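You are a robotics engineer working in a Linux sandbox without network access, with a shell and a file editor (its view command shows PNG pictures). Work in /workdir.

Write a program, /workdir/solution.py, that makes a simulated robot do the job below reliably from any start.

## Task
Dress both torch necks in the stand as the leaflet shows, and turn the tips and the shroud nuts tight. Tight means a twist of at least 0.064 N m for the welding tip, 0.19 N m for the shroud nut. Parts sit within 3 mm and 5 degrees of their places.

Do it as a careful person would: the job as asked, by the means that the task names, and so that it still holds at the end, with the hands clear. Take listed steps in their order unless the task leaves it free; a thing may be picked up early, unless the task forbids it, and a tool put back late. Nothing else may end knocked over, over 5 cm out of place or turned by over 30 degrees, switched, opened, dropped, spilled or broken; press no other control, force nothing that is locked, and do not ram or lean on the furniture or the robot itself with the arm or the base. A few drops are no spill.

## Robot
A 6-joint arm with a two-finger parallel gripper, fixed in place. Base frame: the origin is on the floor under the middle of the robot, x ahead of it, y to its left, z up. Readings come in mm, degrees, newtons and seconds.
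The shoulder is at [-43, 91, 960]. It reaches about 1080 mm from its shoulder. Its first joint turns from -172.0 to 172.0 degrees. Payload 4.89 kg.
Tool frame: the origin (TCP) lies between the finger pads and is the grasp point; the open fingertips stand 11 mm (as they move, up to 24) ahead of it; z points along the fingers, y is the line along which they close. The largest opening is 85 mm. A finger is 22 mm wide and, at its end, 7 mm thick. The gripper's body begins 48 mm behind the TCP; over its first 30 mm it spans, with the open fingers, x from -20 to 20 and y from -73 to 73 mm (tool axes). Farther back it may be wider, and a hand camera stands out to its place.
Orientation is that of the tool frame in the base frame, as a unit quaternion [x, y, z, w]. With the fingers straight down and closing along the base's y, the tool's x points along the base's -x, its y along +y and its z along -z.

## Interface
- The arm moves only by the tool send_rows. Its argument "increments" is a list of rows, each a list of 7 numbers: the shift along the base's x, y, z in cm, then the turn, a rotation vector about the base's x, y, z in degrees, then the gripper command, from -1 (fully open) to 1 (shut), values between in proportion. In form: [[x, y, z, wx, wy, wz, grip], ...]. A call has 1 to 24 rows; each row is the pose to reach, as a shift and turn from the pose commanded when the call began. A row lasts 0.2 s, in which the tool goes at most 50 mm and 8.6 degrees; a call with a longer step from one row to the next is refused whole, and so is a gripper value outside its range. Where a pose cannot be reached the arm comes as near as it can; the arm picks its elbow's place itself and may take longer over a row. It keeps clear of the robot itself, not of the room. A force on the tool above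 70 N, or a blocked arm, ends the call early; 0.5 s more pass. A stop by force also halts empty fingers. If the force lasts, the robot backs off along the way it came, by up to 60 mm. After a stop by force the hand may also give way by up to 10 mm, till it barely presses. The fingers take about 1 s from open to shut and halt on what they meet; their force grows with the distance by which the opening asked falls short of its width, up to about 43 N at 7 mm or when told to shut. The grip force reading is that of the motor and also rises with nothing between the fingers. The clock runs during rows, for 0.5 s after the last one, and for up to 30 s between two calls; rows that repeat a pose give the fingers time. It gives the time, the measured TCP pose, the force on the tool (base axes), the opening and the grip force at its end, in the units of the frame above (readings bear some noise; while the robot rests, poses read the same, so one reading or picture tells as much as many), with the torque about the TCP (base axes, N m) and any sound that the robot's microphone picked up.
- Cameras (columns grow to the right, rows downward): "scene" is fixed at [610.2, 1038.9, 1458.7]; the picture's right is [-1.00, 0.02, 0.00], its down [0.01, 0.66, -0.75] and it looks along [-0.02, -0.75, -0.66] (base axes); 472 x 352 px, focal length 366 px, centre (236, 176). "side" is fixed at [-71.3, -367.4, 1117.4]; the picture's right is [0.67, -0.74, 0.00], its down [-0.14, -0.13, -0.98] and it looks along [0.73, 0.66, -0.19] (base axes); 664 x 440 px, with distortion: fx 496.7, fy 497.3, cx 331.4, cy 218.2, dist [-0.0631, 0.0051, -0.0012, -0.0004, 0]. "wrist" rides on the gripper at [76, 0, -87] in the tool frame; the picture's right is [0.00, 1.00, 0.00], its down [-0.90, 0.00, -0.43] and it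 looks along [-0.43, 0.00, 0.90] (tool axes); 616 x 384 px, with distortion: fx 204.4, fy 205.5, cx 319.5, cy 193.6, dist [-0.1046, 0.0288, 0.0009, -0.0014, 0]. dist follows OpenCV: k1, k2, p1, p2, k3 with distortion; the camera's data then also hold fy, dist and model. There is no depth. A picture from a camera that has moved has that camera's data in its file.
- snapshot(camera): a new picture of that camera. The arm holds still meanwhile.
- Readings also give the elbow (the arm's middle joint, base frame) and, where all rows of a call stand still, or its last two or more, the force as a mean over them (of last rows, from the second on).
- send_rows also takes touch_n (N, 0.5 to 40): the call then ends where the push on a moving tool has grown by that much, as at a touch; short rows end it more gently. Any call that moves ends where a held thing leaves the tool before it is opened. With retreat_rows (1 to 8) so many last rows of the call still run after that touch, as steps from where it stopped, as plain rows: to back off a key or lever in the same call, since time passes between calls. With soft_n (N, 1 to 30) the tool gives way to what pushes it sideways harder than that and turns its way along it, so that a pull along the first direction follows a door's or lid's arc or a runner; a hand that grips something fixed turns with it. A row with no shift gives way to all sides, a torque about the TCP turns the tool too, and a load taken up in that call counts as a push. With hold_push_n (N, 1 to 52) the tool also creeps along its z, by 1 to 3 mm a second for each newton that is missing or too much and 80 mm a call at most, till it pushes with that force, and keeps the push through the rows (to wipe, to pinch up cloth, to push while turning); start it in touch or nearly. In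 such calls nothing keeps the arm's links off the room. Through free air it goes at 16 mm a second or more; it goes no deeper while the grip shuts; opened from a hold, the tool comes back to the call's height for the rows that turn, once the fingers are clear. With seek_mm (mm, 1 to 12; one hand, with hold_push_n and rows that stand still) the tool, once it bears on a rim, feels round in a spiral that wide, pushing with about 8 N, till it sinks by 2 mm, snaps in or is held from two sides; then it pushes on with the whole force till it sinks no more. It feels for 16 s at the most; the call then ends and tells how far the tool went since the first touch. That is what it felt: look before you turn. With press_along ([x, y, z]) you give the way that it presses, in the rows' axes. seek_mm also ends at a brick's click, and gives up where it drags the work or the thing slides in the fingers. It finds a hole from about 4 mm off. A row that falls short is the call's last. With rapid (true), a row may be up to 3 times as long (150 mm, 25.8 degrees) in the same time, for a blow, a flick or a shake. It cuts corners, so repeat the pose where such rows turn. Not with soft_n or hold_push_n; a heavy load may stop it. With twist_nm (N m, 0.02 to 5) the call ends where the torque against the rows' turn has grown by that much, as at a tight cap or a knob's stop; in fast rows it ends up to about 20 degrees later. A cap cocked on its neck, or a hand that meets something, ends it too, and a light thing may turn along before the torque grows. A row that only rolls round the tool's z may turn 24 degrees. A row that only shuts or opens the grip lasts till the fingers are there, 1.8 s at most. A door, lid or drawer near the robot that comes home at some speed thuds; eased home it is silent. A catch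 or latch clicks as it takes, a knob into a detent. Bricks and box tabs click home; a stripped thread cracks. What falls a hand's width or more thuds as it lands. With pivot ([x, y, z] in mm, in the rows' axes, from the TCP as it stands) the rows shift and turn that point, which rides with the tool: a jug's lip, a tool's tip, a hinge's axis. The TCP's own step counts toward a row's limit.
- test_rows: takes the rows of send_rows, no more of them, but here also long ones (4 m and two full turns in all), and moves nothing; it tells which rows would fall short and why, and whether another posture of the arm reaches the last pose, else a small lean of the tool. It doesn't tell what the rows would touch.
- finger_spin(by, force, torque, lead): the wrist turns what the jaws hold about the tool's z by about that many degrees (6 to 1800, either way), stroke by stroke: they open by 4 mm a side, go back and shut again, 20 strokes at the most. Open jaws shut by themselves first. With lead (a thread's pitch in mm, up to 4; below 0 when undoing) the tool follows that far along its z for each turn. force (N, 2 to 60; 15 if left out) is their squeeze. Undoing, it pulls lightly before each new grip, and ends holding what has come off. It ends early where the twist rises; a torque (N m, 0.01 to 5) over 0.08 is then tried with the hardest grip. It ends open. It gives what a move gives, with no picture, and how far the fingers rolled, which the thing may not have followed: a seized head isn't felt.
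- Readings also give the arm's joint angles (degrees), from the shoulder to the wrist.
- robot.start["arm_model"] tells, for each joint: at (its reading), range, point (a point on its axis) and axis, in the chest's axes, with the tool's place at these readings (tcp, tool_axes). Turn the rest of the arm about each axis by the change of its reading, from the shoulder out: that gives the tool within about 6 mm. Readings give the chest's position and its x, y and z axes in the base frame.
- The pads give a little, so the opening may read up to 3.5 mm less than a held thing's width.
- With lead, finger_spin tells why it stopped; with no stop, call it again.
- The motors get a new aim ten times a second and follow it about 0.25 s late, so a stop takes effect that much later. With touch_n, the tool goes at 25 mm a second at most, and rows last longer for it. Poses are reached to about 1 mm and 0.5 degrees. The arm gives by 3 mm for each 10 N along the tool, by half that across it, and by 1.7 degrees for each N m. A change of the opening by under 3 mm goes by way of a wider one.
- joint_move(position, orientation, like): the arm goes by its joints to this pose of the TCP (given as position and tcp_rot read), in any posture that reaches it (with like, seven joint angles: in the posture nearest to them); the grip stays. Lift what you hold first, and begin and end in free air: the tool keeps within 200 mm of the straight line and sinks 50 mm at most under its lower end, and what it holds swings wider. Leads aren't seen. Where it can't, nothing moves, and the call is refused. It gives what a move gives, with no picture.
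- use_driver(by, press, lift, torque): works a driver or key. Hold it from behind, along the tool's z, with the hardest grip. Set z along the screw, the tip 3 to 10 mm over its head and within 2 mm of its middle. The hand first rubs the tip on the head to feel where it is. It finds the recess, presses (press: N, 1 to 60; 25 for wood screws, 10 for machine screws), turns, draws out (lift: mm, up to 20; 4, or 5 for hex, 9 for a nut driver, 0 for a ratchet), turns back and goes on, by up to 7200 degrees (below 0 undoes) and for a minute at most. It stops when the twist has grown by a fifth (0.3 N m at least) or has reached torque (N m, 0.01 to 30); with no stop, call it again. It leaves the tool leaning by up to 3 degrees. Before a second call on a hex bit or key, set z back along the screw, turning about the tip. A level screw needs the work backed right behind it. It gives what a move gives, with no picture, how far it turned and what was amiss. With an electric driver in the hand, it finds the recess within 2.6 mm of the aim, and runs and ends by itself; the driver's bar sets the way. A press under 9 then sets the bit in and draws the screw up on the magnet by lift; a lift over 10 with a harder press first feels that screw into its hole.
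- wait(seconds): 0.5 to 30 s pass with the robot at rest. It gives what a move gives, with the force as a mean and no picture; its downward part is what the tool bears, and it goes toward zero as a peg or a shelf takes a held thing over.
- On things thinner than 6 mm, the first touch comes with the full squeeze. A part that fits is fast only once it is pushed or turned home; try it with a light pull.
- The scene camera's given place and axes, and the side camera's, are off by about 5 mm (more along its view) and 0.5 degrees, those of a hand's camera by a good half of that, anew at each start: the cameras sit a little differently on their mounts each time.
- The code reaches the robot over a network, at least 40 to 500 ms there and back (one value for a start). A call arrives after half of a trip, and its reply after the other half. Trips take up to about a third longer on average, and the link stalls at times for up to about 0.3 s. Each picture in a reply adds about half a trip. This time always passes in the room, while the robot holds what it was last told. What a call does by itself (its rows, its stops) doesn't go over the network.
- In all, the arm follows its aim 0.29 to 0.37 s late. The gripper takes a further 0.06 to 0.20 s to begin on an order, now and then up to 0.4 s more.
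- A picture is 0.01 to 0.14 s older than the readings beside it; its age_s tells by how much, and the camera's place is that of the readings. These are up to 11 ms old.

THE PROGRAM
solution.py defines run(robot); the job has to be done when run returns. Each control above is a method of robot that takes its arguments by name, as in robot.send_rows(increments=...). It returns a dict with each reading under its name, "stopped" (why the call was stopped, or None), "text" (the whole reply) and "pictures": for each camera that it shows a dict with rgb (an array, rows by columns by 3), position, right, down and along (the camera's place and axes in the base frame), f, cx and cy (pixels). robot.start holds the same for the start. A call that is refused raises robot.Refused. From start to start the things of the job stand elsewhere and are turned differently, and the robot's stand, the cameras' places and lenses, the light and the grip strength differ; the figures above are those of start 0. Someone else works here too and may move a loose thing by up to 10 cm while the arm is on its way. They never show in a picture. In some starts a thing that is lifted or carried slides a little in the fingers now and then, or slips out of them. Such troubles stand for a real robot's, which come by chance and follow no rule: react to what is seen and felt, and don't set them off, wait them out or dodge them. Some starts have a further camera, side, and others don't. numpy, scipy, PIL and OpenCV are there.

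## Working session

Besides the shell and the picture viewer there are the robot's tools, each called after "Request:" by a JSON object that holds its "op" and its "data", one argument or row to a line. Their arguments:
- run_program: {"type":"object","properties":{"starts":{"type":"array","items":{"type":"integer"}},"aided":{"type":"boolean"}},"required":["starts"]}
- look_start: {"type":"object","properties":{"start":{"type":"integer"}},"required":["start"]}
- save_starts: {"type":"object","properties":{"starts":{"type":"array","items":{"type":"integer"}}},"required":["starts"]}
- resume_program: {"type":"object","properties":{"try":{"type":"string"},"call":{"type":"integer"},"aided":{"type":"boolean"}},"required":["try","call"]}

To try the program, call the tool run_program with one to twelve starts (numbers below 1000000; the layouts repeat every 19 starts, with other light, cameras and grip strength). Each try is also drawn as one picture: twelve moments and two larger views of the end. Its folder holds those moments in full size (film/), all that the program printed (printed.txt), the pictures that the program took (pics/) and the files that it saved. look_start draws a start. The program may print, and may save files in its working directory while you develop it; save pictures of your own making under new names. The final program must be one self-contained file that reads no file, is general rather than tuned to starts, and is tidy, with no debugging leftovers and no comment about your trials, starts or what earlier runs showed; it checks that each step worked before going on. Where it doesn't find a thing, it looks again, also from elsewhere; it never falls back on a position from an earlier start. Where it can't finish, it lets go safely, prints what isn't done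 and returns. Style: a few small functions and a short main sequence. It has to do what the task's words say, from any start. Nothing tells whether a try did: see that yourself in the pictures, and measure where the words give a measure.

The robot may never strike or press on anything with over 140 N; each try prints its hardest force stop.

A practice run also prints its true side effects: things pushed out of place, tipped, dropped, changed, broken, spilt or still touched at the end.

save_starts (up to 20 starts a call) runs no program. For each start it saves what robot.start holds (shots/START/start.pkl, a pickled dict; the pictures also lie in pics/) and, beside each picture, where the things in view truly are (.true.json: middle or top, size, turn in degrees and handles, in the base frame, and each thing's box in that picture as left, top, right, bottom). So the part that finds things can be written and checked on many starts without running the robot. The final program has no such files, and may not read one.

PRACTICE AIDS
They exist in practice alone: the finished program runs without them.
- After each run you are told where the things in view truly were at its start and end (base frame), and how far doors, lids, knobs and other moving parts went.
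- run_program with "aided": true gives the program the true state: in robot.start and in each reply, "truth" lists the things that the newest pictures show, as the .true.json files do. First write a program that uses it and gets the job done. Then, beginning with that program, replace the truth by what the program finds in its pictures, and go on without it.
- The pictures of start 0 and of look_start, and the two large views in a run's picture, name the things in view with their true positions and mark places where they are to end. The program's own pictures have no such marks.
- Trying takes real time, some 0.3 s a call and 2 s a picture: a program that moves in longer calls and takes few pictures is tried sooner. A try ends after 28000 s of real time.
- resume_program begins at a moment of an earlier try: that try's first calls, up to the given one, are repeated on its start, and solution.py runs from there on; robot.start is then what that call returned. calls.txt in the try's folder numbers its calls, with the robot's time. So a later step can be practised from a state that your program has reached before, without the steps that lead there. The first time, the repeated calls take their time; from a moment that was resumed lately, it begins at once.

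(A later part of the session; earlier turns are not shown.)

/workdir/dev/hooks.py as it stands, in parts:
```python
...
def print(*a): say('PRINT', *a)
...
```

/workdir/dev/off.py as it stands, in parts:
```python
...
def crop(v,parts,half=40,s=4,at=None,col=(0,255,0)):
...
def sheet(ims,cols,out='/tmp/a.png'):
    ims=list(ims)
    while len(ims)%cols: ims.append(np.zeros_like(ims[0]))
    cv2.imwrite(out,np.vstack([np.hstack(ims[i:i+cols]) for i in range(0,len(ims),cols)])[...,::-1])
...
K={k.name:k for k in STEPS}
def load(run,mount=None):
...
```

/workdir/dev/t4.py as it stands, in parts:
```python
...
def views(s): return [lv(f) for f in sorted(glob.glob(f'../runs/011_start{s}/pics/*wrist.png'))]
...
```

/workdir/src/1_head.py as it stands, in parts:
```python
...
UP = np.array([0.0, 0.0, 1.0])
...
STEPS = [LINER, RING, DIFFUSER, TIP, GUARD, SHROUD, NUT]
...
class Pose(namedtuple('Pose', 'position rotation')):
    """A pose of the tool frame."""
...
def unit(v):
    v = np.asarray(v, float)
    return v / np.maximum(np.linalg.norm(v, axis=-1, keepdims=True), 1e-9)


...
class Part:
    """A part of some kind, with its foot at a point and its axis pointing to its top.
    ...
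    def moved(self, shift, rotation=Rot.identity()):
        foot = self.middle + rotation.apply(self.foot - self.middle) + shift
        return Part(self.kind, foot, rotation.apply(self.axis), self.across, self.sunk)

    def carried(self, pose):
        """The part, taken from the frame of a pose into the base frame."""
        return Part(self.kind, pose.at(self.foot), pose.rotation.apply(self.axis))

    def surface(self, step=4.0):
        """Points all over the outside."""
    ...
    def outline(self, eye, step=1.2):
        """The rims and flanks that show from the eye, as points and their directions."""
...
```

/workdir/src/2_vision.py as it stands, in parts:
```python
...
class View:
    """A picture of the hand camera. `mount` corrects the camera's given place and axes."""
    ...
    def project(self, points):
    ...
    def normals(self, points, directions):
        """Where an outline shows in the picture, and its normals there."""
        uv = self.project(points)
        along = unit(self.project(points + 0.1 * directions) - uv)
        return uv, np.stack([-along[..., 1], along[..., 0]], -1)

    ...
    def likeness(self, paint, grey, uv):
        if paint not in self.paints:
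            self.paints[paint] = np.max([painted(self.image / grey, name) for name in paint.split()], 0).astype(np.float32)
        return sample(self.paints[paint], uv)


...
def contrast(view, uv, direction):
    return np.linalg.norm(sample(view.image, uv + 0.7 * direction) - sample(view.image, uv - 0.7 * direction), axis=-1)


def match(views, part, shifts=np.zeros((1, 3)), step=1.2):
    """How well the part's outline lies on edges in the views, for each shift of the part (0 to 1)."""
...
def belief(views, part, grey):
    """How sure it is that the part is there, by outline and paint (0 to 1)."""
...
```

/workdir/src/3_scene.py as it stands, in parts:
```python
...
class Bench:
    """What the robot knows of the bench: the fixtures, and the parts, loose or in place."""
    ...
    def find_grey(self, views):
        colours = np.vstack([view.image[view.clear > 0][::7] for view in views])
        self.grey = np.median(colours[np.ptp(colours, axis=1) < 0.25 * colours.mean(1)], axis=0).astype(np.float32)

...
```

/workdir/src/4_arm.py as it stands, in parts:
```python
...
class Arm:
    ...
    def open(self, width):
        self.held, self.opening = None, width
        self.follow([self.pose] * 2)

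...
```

```bash
cd /workdir && cat > dev/t17.py <<'E'
exec(open('/workdir/dev/off.py').read())
ims=[]
for run,ts in (('018_start63',(892.8,1455.7)),('018_start50',(883.2,936.1))):
    V=load(run)
    for v in V:
        if v.tag.endswith('measure_held') and min(abs(v.d['t']-t) for t in ts)<1:
            k,foot,ax=v.d['held']; p=Part(K[k],foot,ax).carried(v.pose)
            ims.append(crop(v,[p],half=90,s=2))
sheet(ims,4)
E
OMP_NUM_THREADS=1 python3 dev/t17.py; for r in "63 868 897" "63 1428 1465" "50 915 972"; do set -- $r; awk -v a=$2 -v b=$3 '$1>a && $1<b' runs/018_start$1/moves.txt | sed -E 's/\{[^}]*\}//; s/\[\] //' | cut -c1-170 | grep -v " wait "; echo; done; grep -h "held \[" runs/018_*/log.txt | awk '{for(i=1;i<=NF;i++) if($i=="px" && $(i+1)>1.6) print}' | cut -c1-150
```

```text
870.2 take send_rows 12  [624.2, -1.4, 795.8] F [-0.1, 0.6, 0.9] M [0.0, 0.03, -0.01] w 41.2 j6 -104.2 
871.5 take joint_move 0  [625.4  -0.8 793. ] [625.2, -0.8, 793.1] F [-1.1, -0.1, -0.1] M [0.01, 0.02, 0.02] w 41.2 j6 -104.1 
873.6 take send_rows 2  [625.2, -0.8, 793.1] F [-0.17, 0.22, 0.15] M [-0.01, -0.03, 0.01] w 28.3 j6 -104.1 
877.4 insert/travel send_rows 4  [625.7, -1.0, 817.2] F [-0.2, 0.2, -1.0] M [0.05, -0.04, 0.0] w 27.7 j6 -104.1 
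882.4 insert/travel send_rows 20  [691.5, 137.0, 944.6] F [0.1, -0.8, 0.0] M [0.03, -0.03, 0.0] w 27.3 j6 -104.4 
887.4 insert/travel send_rows 20  [717.9, 291.2, 975.9] F [0.6, -1.8, -1.4] M [-0.12, 0.04, -0.03] w 25.9 j6 -105.3 
889.0 insert/travel send_rows 3  [718.7, 309.1, 977.4] F [0.1, -1.2, -0.9] M [-0.07, 0.01, -0.03] w 24.6 j6 -105.5 
890.2 insert/travel send_rows 1  [719.4, 309.0, 973.3] F [0.3, -1.2, -1.2] M [-0.07, -0.06, 0.03] w 24.4 j6 -105.6 
891.4 insert joint_move 0  [719.3 310.2 973. ] [719.2, 310.2, 973.3] F [0.7, -1.6, 0.4] M [-0.05, -0.04, -0.01] w 24.4 j6 -105.5 
894.9 insert/enter joint_move 0  [718.9 310.9 947.4] [721.0, 310.1, 954.4] F [2.3, -4.3, 12.7] M [-0.18, -0.05, 0.0] w 0.0 j6 -105.6 
896.8 look_again/travel send_rows 1  [721.3, 310.1, 954.0] F [3.5, -4.1, 10.6] M [-0.18, -0.13, 0.01] w 0.0 j6 -105.6 

1429.6 take send_rows 12  [609.3, -153.8, 795.9] F [0.0, 0.2, -0.5] M [0.03, 0.0, 0.03] w 40.8 j6 120.9 
1430.9 take joint_move 0  [ 608.8 -153.2  793. ] [608.5, -153.2, 792.7] F [-0.4, 0.5, 0.5] M [0.03, 0.01, 0.02] w 40.8 j6 121.0 
1432.7 take send_rows 2  [608.4, -153.2, 792.8] F [-0.04, -0.09, 0.11] M [0.01, 0.03, 0.01] w 28.2 j6 121.0 
1437.5 insert/travel send_rows 4  [609.3, -154.0, 817.8] F [-0.1, 0.1, -1.7] M [0.01, -0.01, 0.0] w 28.2 j6 120.9 
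1442.6 insert/travel send_rows 20  [701.8, 33.1, 819.0] F [0.1, 0.1, -0.2] M [-0.07, 0.05, 0.02] w 26.3 j6 120.5 
1447.7 insert/travel send_rows 20  [724.9, 188.2, 976.3] F [1.2, -1.3, -1.0] M [-0.15, -0.06, 0.01] w 26.0 j6 120.0 
1451.9 insert/travel send_rows 16  [720.7, 310.0, 976.2] F [-0.02, 0.56, -1.51] M [0.06, -0.01, 0.02] w 21.8 j6 119.6 
1453.2 insert/travel send_rows 1  [720.0, 309.3, 972.9] F [0.6, 0.2, -1.8] M [0.07, -0.07, 0.01] w 21.8 j6 119.5 
1454.3 insert joint_move 0  [719.3 310.2 973. ] [719.1, 310.1, 972.7] F [0.8, 0.0, -1.2] M [0.05, -0.01, 0.03] w 21.8 j6 119.6 
1457.9 insert/enter joint_move 0  [719.6 311.4 939.8] [719.4, 311.1, 939.8] F [0.2, -0.8, -3.1] M [0.0, -0.01, -0.01] w 21.8 j6 119.2 
1460.5 insert/enter joint_move 0  [719.6 311.4 933.8] [719.7, 310.6, 934.3] F [-1.5, -2.4, 0.2] M [-0.05, 0.01, 0.04] w 21.8 j6 119.2 
1464.2 insert send_rows 16  [720.1, 310.8, 924.3] F [-0.5, -0.9, 0.7] M [-0.02, -0.02, 0.02] w 10.5 j6 119.2 heard: thud|stopped in row 7: the force on the tool changed b

917.4 take send_rows 12  [605.2, -44.9, 795.9] F [0.3, 0.8, 0.2] M [0.0, 0.0, -0.02] w 41.3 j6 -139.1 
918.4 take joint_move 0  [604.5 -45.3 793.1] [604.1, -45.4, 792.9] F [0.1, -0.7, -0.3] M [0.0, 0.01, -0.02] w 41.3 j6 -139.1 
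920.0 take send_rows 2  [604.1, -45.4, 792.8] F [-0.12, -0.06, -0.01] M [-0.01, 0.0, 0.03] w 28.4 j6 -139.1 
923.6 insert/travel send_rows 4  [603.5, -45.1, 818.6] F [0.4, 0.4, -1.6] M [-0.02, 0.01, -0.02] w 28.4 j6 -139.1 
928.4 insert/travel send_rows 20  [696.5, 127.5, 821.6] F [0.7, 0.2, -1.1] M [-0.01, 0.0, -0.01] w 27.5 j6 -140.3 
933.0 insert/travel send_rows 19  [718.9, 236.6, 978.7] F [-4.2, -11.41, 2.6] M [-0.94, 0.34, -0.03] w 28.1 j6 -140.7 
934.0 insert/travel send_rows 1  [720.2, 236.5, 975.7] F [-4.4, -12.7, 4.8] M [-0.82, 0.26, 0.02] w 28.4 j6 -140.7 
935.0 insert joint_move 0  [720.3 240.4 973.1] [720.3, 236.4, 975.6] F [-3.9, -13.1, 5.4] M [-0.81, 0.21, 0.0] w 28.4 j6 -140.7 
937.5 insert/enter joint_move 0  [718.9 241.2 946.8] [719.5, 235.5, 963.4] F [-5.6, -16.2, 30.3] M [-0.93, 0.27, -0.07] w 28.6 j6 -140.7 
939.6 insert/enter joint_move 0  [718.9 241.2 940.8] [718.7, 235.2, 957.6] F [-6.0, -15.8, 31.3] M [-1.0, 0.35, -0.06] w 29.8 j6 -140.7 
942.3 insert send_rows 16  [720.7, 236.5, 945.0] F [0.9, 0.6, -1.8] M [0.03, 0.01, -0.02] w 28.2 j6 -141.0 stopped in row 5: the force on the tool changed by as much as w
943.4 insert joint_move 0  [718.9 241.2 945. ] [721.1, 238.8, 945.8] F [5.5, -4.8, -0.9] M [-0.18, -0.23, -0.01] w 28.2 j6 -140.9 
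944.7 insert send_rows 17  [721.5, 239.0, 944.4] F [1.2, -0.8, 1.2] M [-0.03, -0.02, 0.03] w 28.2 j6 -140.9 stopped in row 4: the force on the tool changed by as much as 
945.8 insert joint_move 0  [718.9 241.2 944.4] [721.6, 238.9, 944.6] F [7.1, -5.2, -0.7] M [-0.21, -0.25, -0.05] w 28.2 j6 -140.9 
947.1 insert send_rows 17  [721.5, 238.8, 944.4] F [1.3, -0.2, 1.9] M [-0.01, -0.04, -0.01] w 28.2 j6 -141.0 stopped in row 4: the force on the tool changed by as much as
948.1 insert joint_move 0  [718.9 241.2 944.4] [721.5, 239.0, 944.5] F [8.2, -4.5, -0.8] M [-0.1, -0.22, 0.01] w 28.2 j6 -141.3 
951.5 insert/travel send_rows 5  [718.1, 241.5, 979.7] F [0.4, -0.5, -1.2] M [0.02, 0.03, -0.02] w 28.2 j6 -141.3 
956.3 insert/travel send_rows 20  [678.4, 81.8, 825.9] F [0.5, -0.2, -1.4] M [0.03, 0.01, 0.0] w 28.2 j6 -140.1 
960.7 insert/travel send_rows 18  [604.0, -45.2, 852.8] F [0.05, 0.18, -1.18] M [0.04, 0.01, -0.01] w 28.2 j6 -139.2 
961.7 insert joint_move 0  [604.5 -45.3 854.1] [604.2, -45.2, 854.2] F [-0.1, -0.6, -1.5] M [0.01, 0.0, -0.01] w 28.2 j6 -139.2 
964.9 insert send_rows 12  [604.8, -45.5, 797.3] F [-0.2, -0.6, -1.4] M [0.04, -0.02, -0.01] w 28.2 j6 -139.2 
965.9 insert joint_move 0  [604.5 -45.3 794.1] [605.1, -45.5, 796.8] F [-1.3, 1.1, 4.2] M [0.06, 0.0, -0.02] w 28.2 j6 -139.2 
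968.5 insert send_rows 2  [605.1, -45.5, 796.9] F [0.04, -0.14, -0.2] M [-0.05, 0.01, 0.02] w 41.6 j6 -139.2 
970.9 insert send_rows 8  [603.6, -45.1, 854.0] F [0.1, -0.3, -0.3] M [-0.04, -0.01, -0.04] w 41.6 j6 -139.2 

 873.9   held [ 0.4   0.   -4.62] px 3.5 match 0.36 planned vs TRUE d=[-0.6 -0.1  0.3] tilt 0
 583.4   held [-1.15 -0.   -0.67] px 2.2 match 0.27 planned vs TRUE d=[ 0.5 -0.3 -0.3] tilt 0
 558.0   held [ 1.71 -0.    6.58] px 8.2 match 0.23 planned vs TRUE d=[ 0.5 -0.1 -0.6] tilt 0
 936.1   held [ 1.95 -0.    2.67] px 5.0 match 0.13 planned vs TRUE d=[-1.3  7.1 24.1] tilt 17
 275.1   held [4.17 0.   3.36] px 8.5 match 0.36 planned vs TRUE d=[1.9 0.9 7.4] tilt 0
 479.2   held [1.78 0.   6.56] px 8.2 match 0.24 planned vs TRUE d=[0.2 0.6 0.4] tilt 0
1017.3   held [-1.44 -0.    0.07] px 1.9 match 0.52 planned vs TRUE d=[ 0.6  0.7 -0.5] tilt 0
 892.8   held [ 1.07 -0.    3.42] px 4.8 match 0.23 planned vs TRUE d=[-5.6 10.2 29.8] tilt 26
1455.7   held [-1.74 -0.   -4.27] px 6.8 match 0.16 planned vs TRUE d=[12.1 41.1  6.7] tilt 90
```

View /tmp/a.png

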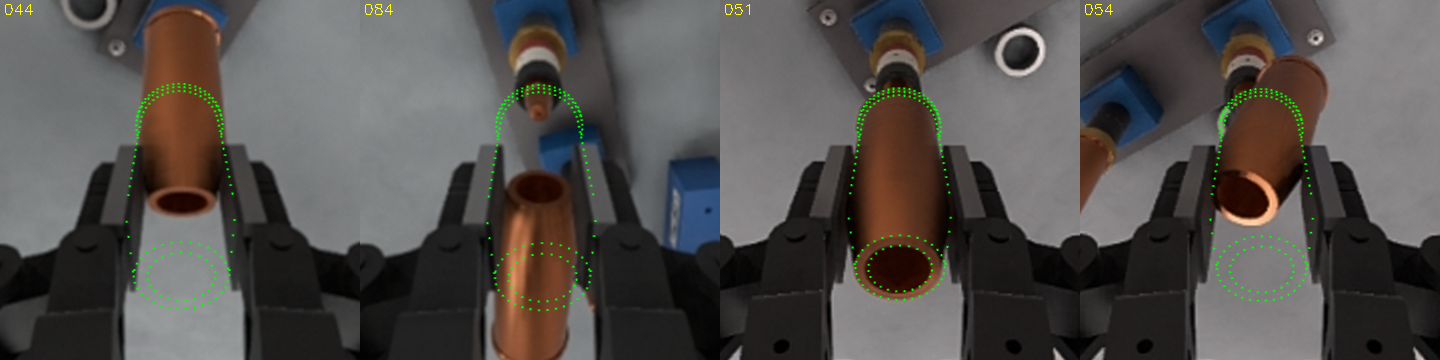

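```bash
cd /workdir && cat > dev/t18.py <<'E'
exec(open('/workdir/dev/off.py').read())
import pickle
D=[]
for run in sorted(glob.glob('/workdir/runs/01[6-9]_*')+glob.glob('/workdir/runs/02*')):
    run=os.path.basename(run)
    f=open(f'/workdir/runs/{run}/views.pk','rb')
    while True:
        try: d=pickle.load(f)
        except Exception: break
        if 'measure_held' in d['tag'] or 'seen_on_neck' in d['tag'] or 'height_on_neck' in d['tag'] or d['tag'][-2:]==['take','look']: d['run']=run; D.append(d)
pickle.dump(D,open('/tmp/held.pk','wb')); print(len(D))
E
cat >> dev/off.py <<'E'

def mk(d):
    c=dict(d['pic']); c['rgb']=cv2.imdecode(np.frombuffer(c['rgb'],np.uint8),1)[...,::-1].copy()
    v=View(c,Pose(d['p'],Rot.from_quat(d['q'])),d['w'],d['mount']); v.raw,v.name,v.d=c['rgb'],d.get('run','')[-2:],d; return v
def tru(d,name,near):
    T=[t for t in d['truth'] or [] if t['name']==name]
    return min(T,key=lambda t:np.linalg.norm(near-t['centre'])) if T else None
E
cat > dev/t19.py <<'E'
exec(open('/workdir/dev/off.py').read())
D=[d for d in pickle.load(open('/tmp/held.pk','rb')) if 'measure_held' in d['tag']]
from collections import defaultdict
S=defaultdict(list); ims=[]
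for d in D:
    v=mk(d); v.clear=v.frame
    k,foot,ax=d['held']; p=Part(K[k],foot,ax).carried(v.pose); t=tru(d,k,p.middle)
    dd=v.pose.rotation.inv().apply(t['centre']-p.middle)
    x,y,z=v.pose.rotation.as_matrix().T
    zs=np.arange(-8,16.1,0.5)
    m=np.array([match([v],p.moved(z*s),np.outer(np.arange(-1,1.1,0.5),x)).max() for s in zs])
    near=m[np.abs(zs)<=1.5].max(); far=m[np.abs(zs)>2.5].max(); zf=zs[np.abs(zs)>2.5][m[np.abs(zs)>2.5].argmax()]
    S[k].append(far/near)
    if far>0.9*near or np.linalg.norm(dd)>2.5:
        print(d['run'],d['t'],k,'true',dd.round(1),t['tilt'],'near %.2f far %.2f at %.1f'%(near,far,zf)); ims.append(crop(v,[p],half=48,s=2,col=(0,255,0)))
for k in S: print(k,len(S[k]),np.percentile(S[k],[0,50,90,100]))
sheet(ims[:24],8)
E
OMP_NUM_THREADS=1 python3 dev/t18.py; OMP_NUM_THREADS=1 python3 dev/t19.py
```

```text
540
016_start0 130.3 neck liner true [ 0.2 -0.4 -0. ] 0 near 0.25 far 0.25 at -8.0
016_start0 169.5 neck liner true [ 0.8  0.1 -0.6] 0 near 0.31 far 0.29 at -3.0
016_start42 170.2 neck liner true [ 1.2  0.1 -0.2] 0 near 0.35 far 0.33 at 8.5
016_start42 208.4 insulator ring true [ 1.5 -0.  -0. ] 0 near 0.49 far 0.49 at 3.0
016_start42 371.8 welding tip true [-0.5 -0.1 -0.5] 0 near 0.35 far 0.35 at -3.0
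016_start63 141.3 neck liner true [ 1.3 -0.2  0.2] 0 near 0.28 far 0.26 at -4.5
016_start63 1214.0 gas diffuser true [-1.   0.1 -0.6] 180 near 0.39 far 0.38 at -3.0
017_start0 162.9 neck liner true [0.7 0.4 0.8] 0 near 0.26 far 0.25 at -8.0
017_start0 206.4 neck liner true [0.6 0.1 0.1] 0 near 0.30 far 0.27 at 10.5
017_start0 251.5 insulator ring true [ 1.   0.2 -0.6] 0 near 0.47 far 0.43 at -3.0
017_start0 393.7 gas diffuser true [0.1 0.  0.3] 0 near 0.36 far 0.35 at -3.0
017_start0 755.0 spatter guard true [1.  0.5 1. ] 0 near 0.45 far 0.43 at 3.0
017_start41 152.5 neck liner true [0.5 0.4 0.6] 0 near 0.35 far 0.33 at -3.0
017_start41 193.1 neck liner true [ 1.3 -0.2  0.6] 0 near 0.29 far 0.27 at 9.5
017_start41 549.1 welding tip true [1.2 0.  0.6] 0 near 0.32 far 0.29 at -3.0
017_start41 786.8 gas shroud true [ 0.6 -0.  -0.5] 0 near 0.50 far 0.47 at -3.0
017_start42 164.3 neck liner true [ 0.4 -0.2 -0.7] 0 near 0.38 far 0.36 at -3.0
017_start42 208.5 neck liner true [ 0.5 -0.  -0.5] 0 near 0.39 far 0.35 at 9.0
017_start42 432.8 welding tip true [-0.1 -0.5 -0.5] 0 near 0.36 far 0.34 at -3.0
017_start42 591.6 welding tip true [-0.1  0.2  0.4] 0 near 0.35 far 0.34 at -3.0
018_start40 152.4 neck liner true [ 0.   0.  -0.4] 0 near 0.43 far 0.40 at -3.0
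018_start40 322.8 gas diffuser true [ 0.4  0.  -0.5] 0 near 0.45 far 0.42 at -3.0
018_start40 404.0 welding tip true [ 0.2 -0.1  0.1] 0 near 0.35 far 0.34 at -3.0
018_start43 140.0 neck liner true [ 0.8 -0.7 -0.6] 0 near 0.33 far 0.30 at -3.0
018_start43 182.1 neck liner true [0.4 0.3 0.2] 0 near 0.43 far 0.39 at -3.0
018_start45 215.1 neck liner true [ 0.6 -0.3 -0.4] 0 near 0.34 far 0.32 at -7.5
018_start45 263.3 neck liner true [ 0.8 -0.2  0.3] 0 near 0.42 far 0.39 at -3.0
018_start45 309.1 insulator ring true [ 1.1  0.2 -0.3] 0 near 0.45 far 0.42 at -3.0
018_start45 495.3 welding tip true [ 0.7 -0.1 -0.4] 0 near 0.31 far 0.30 at -3.0
018_start45 873.9 spatter guard true [-0.5 -0.2  0.4] 0 near 0.37 far 0.37 at -4.5
018_start46 148.7 neck liner true [0.1 0.1 0.8] 0 near 0.32 far 0.30 at -3.0
018_start46 365.9 gas diffuser true [-0.1 -0.5 -0. ] 0 near 0.40 far 0.37 at -3.0
018_start46 772.3 spatter guard true [-0.3  0.3 -0.2] 0 near 0.50 far 0.48 at -3.0
018_start47 149.2 neck liner true [0.5 0.1 0.6] 0 near 0.27 far 0.26 at 8.0
018_start47 194.1 neck liner true [ 1.2 -0.1  0.2] 0 near 0.46 far 0.41 at -3.0
018_start47 244.8 insulator ring true [0.  0.2 0.9] 0 near 0.34 far 0.32 at 3.0
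018_start47 289.2 insulator ring true [ 0.6  0.6 -0.1] 0 near 0.39 far 0.36 at 3.0
018_start47 331.6 gas diffuser true [-0.4  0.  -0.2] 0 near 0.42 far 0.40 at -3.0
018_start47 421.6 welding tip true [0.3 0.3 1.8] 0 near 0.34 far 0.33 at 3.5
018_start47 583.4 welding tip true [-0.5  0.1 -0.3] 0 near 0.27 far 0.26 at -3.0
018_start47 751.3 spatter guard true [ 0.8  0.  -0.7] 0 near 0.50 far 0.46 at -3.0
018_start48 268.2 neck liner true [ 0.8  0.  -0. ] 0 near 0.46 far 0.45 at -3.0
018_start48 317.4 neck liner true [ 1.2 -0.3 -0.4] 0 near 0.34 far 0.36 at -8.0
018_start48 414.2 insulator ring true [-0.1 -0.4 -0.3] 0 near 0.38 far 0.35 at -3.0
018_start48 558.0 welding tip true [ 0.1 -0.5 -0.6] 0 near 0.27 far 0.27 at -5.0
018_start48 920.4 spatter guard true [-0.4  0.8  0.4] 0 near 0.46 far 0.42 at -3.0
018_start48 970.4 spatter guard true [-0.7 -0.1 -0.4] 0 near 0.47 far 0.43 at -3.0
018_start50 142.7 neck liner true [0.3 0.2 0.1] 0 near 0.38 far 0.35 at -8.0
018_start50 185.0 neck liner true [ 0.8 -0.5 -0.1] 0 near 0.36 far 0.33 at 10.0
018_start50 936.1 gas shroud true [ 4.6  4.8 24.3] 17 near 0.14 far 0.15 at 6.5
018_start52 138.9 neck liner true [ 2.  -0.   0.1] 0 near 0.35 far 0.32 at -8.0
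018_start52 180.2 neck liner true [0.9 0.1 0.2] 0 near 0.38 far 0.35 at -7.5
018_start52 220.4 insulator ring true [ 0.3 -0.1 -0. ] 0 near 0.46 far 0.43 at -3.0
018_start52 275.1 insulator ring true [5.6 0.2 5.3] 0 near 0.20 far 0.48 at 12.0
018_start52 315.8 gas diffuser true [1.2 0.4 0.1] 0 near 0.47 far 0.44 at 3.0
018_start52 437.2 gas diffuser true [0.4 0.1 1. ] 0 near 0.43 far 0.41 at 3.0
018_start52 479.2 welding tip true [-0.6 -0.2  0.4] 0 near 0.25 far 0.28 at 14.5
018_start52 735.3 welding tip true [ 1.1 -0.1 -0.4] 0 near 0.30 far 0.27 at -3.0
018_start52 887.9 spatter guard true [ 0.5  0.4 -0.5] 0 near 0.37 far 0.34 at -5.0
018_start63 167.5 neck liner true [ 1.1 -0.9  0.3] 1 near 0.29 far 0.28 at -3.0
018_start63 214.9 neck liner true [ 1.5 -0.3 -0.3] 0 near 0.28 far 0.28 at -3.0
018_start63 264.7 insulator ring true [0.3 0.1 0.5] 0 near 0.44 far 0.41 at -3.0
018_start63 413.8 gas diffuser true [ 0.6 -0.4  0.3] 0 near 0.38 far 0.34 at -3.0
018_start63 625.9 welding tip true [ 0.8 -0.4  0.4] 0 near 0.32 far 0.29 at -3.0
018_start63 892.8 gas shroud true [11.5  0.4 29.9] 26 near 0.22 far 0.24 at 16.0
018_start63 1455.7 gas shroud true [-42.9  -1.1   6.7] 90 near 0.17 far 0.18 at 14.0
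neck liner 30 [0.87 0.93 0.98 1.06]
insulator ring 30 [0.75 0.87 0.94 2.38]
gas diffuser 29 [0.75 0.87 0.96 0.99]
welding tip 26 [0.82 0.89 0.99 1.13]
spatter guard 22 [0.72 0.87 0.94 1.  ]
gas shroud 23 [0.67 0.77 1.03 1.08]
shroud nut 20 [0.71 0.84 0.88 0.9 ]
```

View /tmp/a.png

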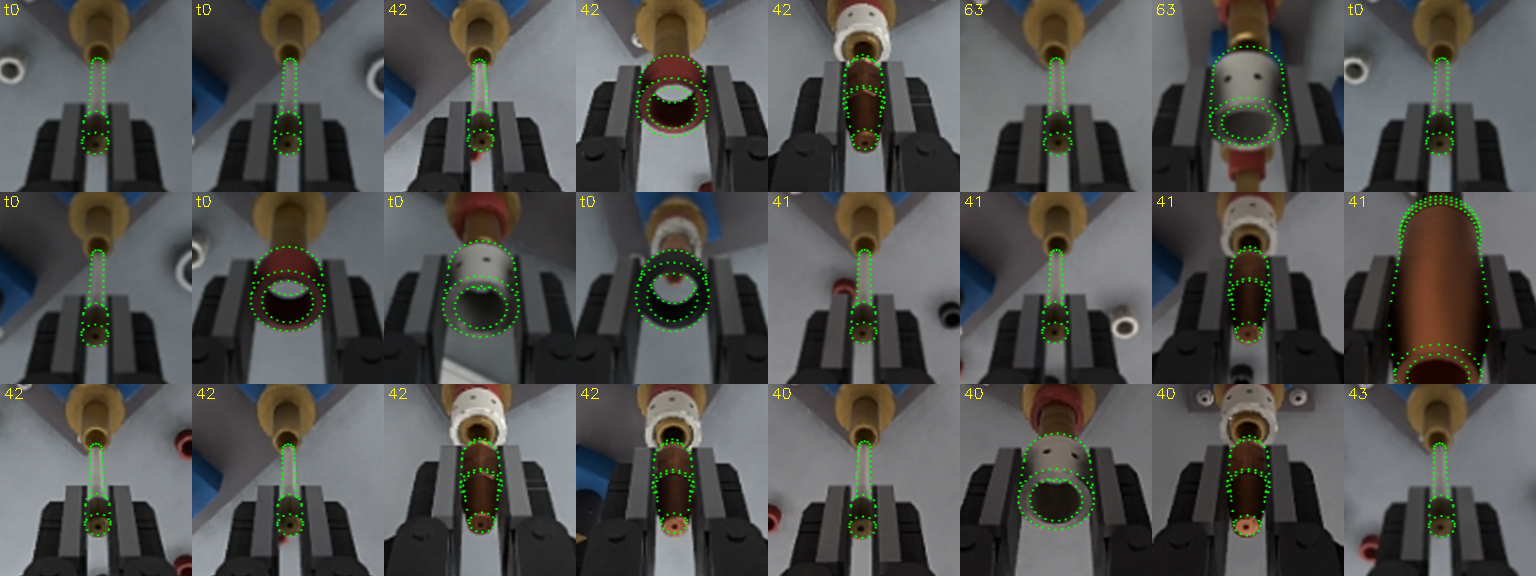

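```bash
cd /workdir && cat > dev/t20.py <<'E'
exec(open('/workdir/dev/off.py').read())
D=[d for d in pickle.load(open('/tmp/held.pk','rb')) if 'measure_held' in d['tag']]
from collections import defaultdict
def rim(view,part):
    pts,dirs=part.outline(view.eye,0.8)
    uv,n=view.normals(pts,dirs); a=unit(view.project(part.middle+UP)-view.project(part.middle))
    w=(n@a)**2
    ac,al=contrast(view,uv,n),contrast(view,uv,n[:,::-1]*[1,-1])
    return (w*np.maximum(ac-al,0)/(ac+12)).sum()/w.sum()
S=defaultdict(list)
zs=np.arange(-12,12.1,0.5)
for d in D:
    v=mk(d); v.clear=v.frame
    k,foot,ax=d['held']; p=Part(K[k],foot,ax).carried(v.pose); t=tru(d,k,p.middle)
    if np.linalg.norm(t['centre']-p.middle)>10: continue
    m=np.array([rim(v,p.moved(UP*s)) for s in zs])
    near=m[np.abs(zs)<=2].max(); far=m[np.abs(zs)>3.5].max(); zf=zs[np.abs(zs)>3.5][m[np.abs(zs)>3.5].argmax()]
    S[k].append((far/near,zs[m.argmax()]-(t['centre'][2]-p.middle[2]),near))
    if far>0.9*near: print(d['run'],d['t'],k,'true',(t['centre']-p.middle).round(1),'near %.2f far %.2f at %.1f'%(near,far,zf))
for k in S:
    a=np.array(S[k]); print(k,len(a),'ratio',np.percentile(a[:,0],[0,50,90,100]),'err',np.percentile(a[:,1],[0,10,50,90,100]),'near',np.percentile(a[:,2],[0,50]))
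E
OMP_NUM_THREADS=1 python3 dev/t20.py
```

```text
017_start41 277.7 insulator ring true [ 1.  -0.4  0.2] near 0.54 far 0.55 at -4.0
018_start45 495.3 welding tip true [ 0.5 -0.5  0.4] near 0.31 far 0.31 at -12.0
018_start45 873.9 spatter guard true [ 0.6  0.1 -0.3] near 0.43 far 0.42 at 4.0
018_start47 583.4 welding tip true [-0.5  0.3  0.3] near 0.29 far 0.28 at -12.0
018_start48 268.2 neck liner true [0.2 0.7 0. ] near 0.30 far 0.28 at 4.0
018_start48 558.0 welding tip true [-0.5  0.1  0.6] near 0.20 far 0.25 at -12.0
018_start52 275.1 insulator ring true [-1.9 -0.9 -7.4] near 0.17 far 0.51 at -7.0
018_start52 479.2 welding tip true [-0.2 -0.6 -0.4] near 0.21 far 0.30 at -12.0
neck liner 30 ratio [0.53 0.72 0.82 0.95] err [-0.42 -0.03  0.68  1.28  2.08] near [0.3  0.43]
insulator ring 30 ratio [0.4  0.51 0.7  2.99] err [-4.19 -0.19  0.51  1.22  1.5 ] near [0.17 0.55]
gas diffuser 29 ratio [0.3  0.46 0.53 0.57] err [-0.9  -0.01  0.8   1.42  2.3 ] near [0.43 0.51]
welding tip 26 ratio [0.56 0.69 0.98 1.43] err [-12.65  -1.1    0.5    1.55   2.05] near [0.2  0.32]
spatter guard 22 ratio [0.38 0.6  0.71 0.98] err [-0.95 -0.28  0.6   1.68  3.34] near [0.43 0.57]
gas shroud 20 ratio [0.42 0.49 0.63 0.64] err [-0.15  0.22  0.58  1.44  1.63] near [0.49 0.54]
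shroud nut 20 ratio [0.47 0.56 0.6  0.67] err [-0.6  -0.15  0.9   1.51  1.8 ] near [0.53 0.61]
```

```bash
cd /workdir && awk '$1+0>120 && !/^      /' runs/018_start44/log.txt | cut -c1-220 | head -14; cat > dev/t21.py <<'E'
exec(open('/workdir/dev/off.py').read())
V=load(sys.argv[1]); tag=sys.argv[2]; at=np.array(eval(sys.argv[3]),float); t0,t1=eval(sys.argv[4])
ims=[crop(v,[],half=64,s=3,at=at) for v in V if tag in v.tag and t0<v.d['t']<t1]
sheet(ims[:8],4)
E
OMP_NUM_THREADS=1 python3 dev/t21.py 018_start44 inspect 784,244,750 130,260
```

```text
 129.4    REPLY insert/travel stopped in row 19: the held thing left the tool; the commanded pose is now the measured one
 133.7 PRINT Trouble: the neck liner slipped out of the fingers.
 159.8 search neck liner True [(0.5, [771.0, 244.0, 752.0], 0.0), (0.41, [797.0, 243.0, 744.0], 0.0), (0.18, [782.0, -22.0, 744.0], 0.0), (0.15, [708.0, 180.0, 787.0], 0.0)]
 200.5   belief 0.49 neck liner [784.5 243.4 750.8] ax [-1.    0.04  0.04] TRUE d=[ 0.5 -0.6  0.8] tilt 103
 200.5 add neck liner [784.5 243.4 750.8] ax [-1.    0.04  0.04] TRUE d=[ 0.5 -0.6  0.8] tilt 103
 200.5 ## neck liner real 304
 200.5 PRINT Trouble: there is no room to grip the neck liner.
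 234.6 ## neck liner real 352
 234.6 PRINT Trouble: there is no room to grip the neck liner.
 262.9 ## neck liner real 397
 262.9 PRINT Trouble: there is no room to grip the neck liner.
 290.2 ## neck liner real 433
 290.2 PRINT Trouble: there is no room to grip the neck liner.
 318.0 ## neck liner real 466
```

View /tmp/a.png

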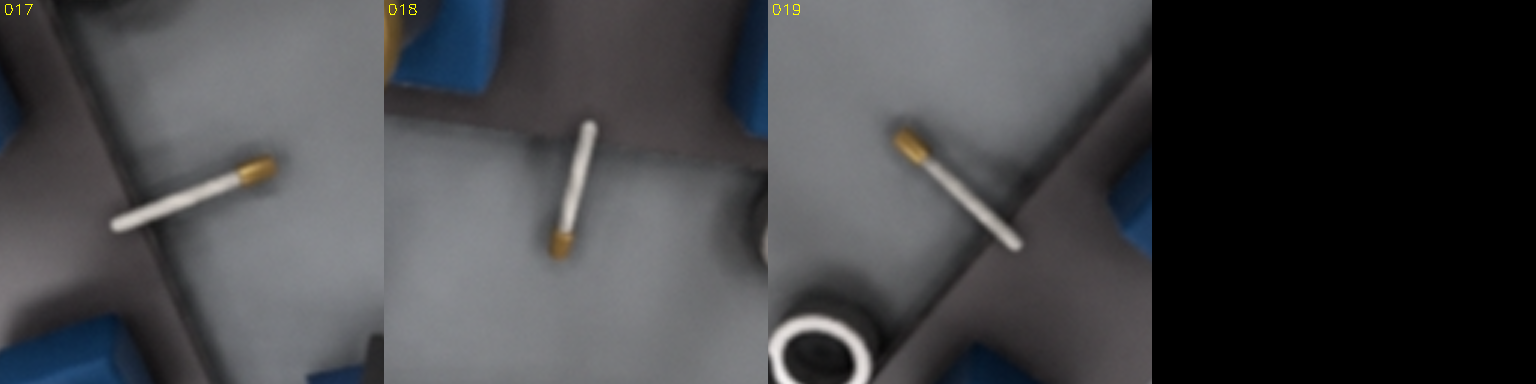

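```bash
cd /workdir && cat > dev/t22.py <<'E'
exec(open('/workdir/dev/off.py').read())
D=[d for d in pickle.load(open('/tmp/held.pk','rb')) if 'seen_on_neck' in d['tag']]
from collections import defaultdict
def rim(view,part):
    pts,dirs=part.outline(view.eye,0.8)
    uv,n=view.normals(pts,dirs); a=unit(view.project(part.middle+UP)-view.project(part.middle))
    w=(n@a)**2
    ac,al=contrast(view,uv,n),contrast(view,uv,n[:,::-1]*[1,-1])
    return (w*np.maximum(ac-al,0)/(ac+12)).sum()/w.sum()
S=defaultdict(list); G={}
for d in D:
    if d['run'] not in G:
        b=Bench(); V=[v for v in load(d['run'])[:7]]; b.find_grey(V); G[d['run']]=b.grey
    v=mk(d); k,foot=d['job']; i=STEPS.index(K[k]); grey=G[d['run']]
    for j,lab in ((i,'there'),(i+1,'absent')):
        if j>6 or j==0: continue
        kind=STEPS[j]; seat=Part(kind,foot+UP*(kind.seat-(kind.thread.depth if kind.thread else 0)))
        sf=seat.surface(2)-seat.middle
        paint=v.likeness(kind.paint,grey,v.project(seat.middle+0.85*sf)).mean()
        zs=np.arange(-2,30,0.5); m=np.array([rim(v,seat.moved(UP*z)) for z in zs])
        S[kind.name,lab].append((max(belief([v],seat.moved(UP*z),grey) for z in (-1,0,1)),paint,m[np.abs(zs)<=2].max(),zs[m.argmax()]))
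for k in sorted(S,key=lambda k:(STEPS.index(K[k[0]]),k[1])):
    a=np.array(S[k]); print(k,len(a),'belief',np.percentile(a[:,0],[0,50,100]),'paint',np.percentile(a[:,1],[0,50,100]),'rim',np.percentile(a[:,2],[0,50,100]),'z',np.percentile(a[:,3],[0,50,90,100]))
E
OMP_NUM_THREADS=1 python3 dev/t22.py
```

```text
('insulator ring', 'absent') 24 belief [0. 0. 0.] paint [0.   0.   0.01] rim [0.19 0.23 0.26] z [-1.   13.75 24.4  29.5 ]
('insulator ring', 'there') 24 belief [0.24 0.27 0.39] paint [0.5  0.61 0.67] rim [0.2  0.25 0.36] z [-1.5 13.5 22.  22. ]
('gas diffuser', 'absent') 24 belief [0.   0.   0.08] paint [0.   0.02 0.12] rim [0.22 0.26 0.39] z [-2.   -1.75  2.5  24.  ]
('gas diffuser', 'there') 24 belief [0.57 0.65 0.71] paint [0.53 0.64 0.78] rim [0.54 0.62 0.74] z [-0.5  0.5  1.5  2. ]
('welding tip', 'absent') 24 belief [0.01 0.03 0.05] paint [0.11 0.17 0.27] rim [0.17 0.24 0.33] z [-1.5   5.    6.35  9.  ]
('welding tip', 'there') 23 belief [0.27 0.33 0.41] paint [0.78 0.84 0.89] rim [0.25 0.32 0.39] z [-2.  -1.5 -1.   0. ]
('spatter guard', 'absent') 23 belief [0. 0. 0.] paint [0.   0.   0.01] rim [0.15 0.2  0.28] z [-2.   6.  12.9 13. ]
('spatter guard', 'there') 22 belief [0.34 0.42 0.46] paint [0.57 0.65 0.71] rim [0.29 0.33 0.42] z [-1.5  0.   2.4  6.5]
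('gas shroud', 'absent') 22 belief [0.07 0.09 0.16] paint [0.21 0.23 0.27] rim [0.16 0.18 0.3 ] z [-2.   25.   28.45 29.5 ]
('gas shroud', 'there') 20 belief [0.4  0.45 0.51] paint [0.72 0.77 0.83] rim [0.45 0.48 0.54] z [-2.   -0.25  1.5   2.  ]
('shroud nut', 'absent') 20 belief [0.   0.   0.01] paint [0.   0.   0.05] rim [0.09 0.12 0.17] z [ 0.5  15.25 18.5  19.5 ]
('shroud nut', 'there') 20 belief [0.15 0.3  0.39] paint [0.1  0.22 0.35] rim [0.25 0.28 0.34] z [-1.5  -0.75  0.05  1.  ]
```

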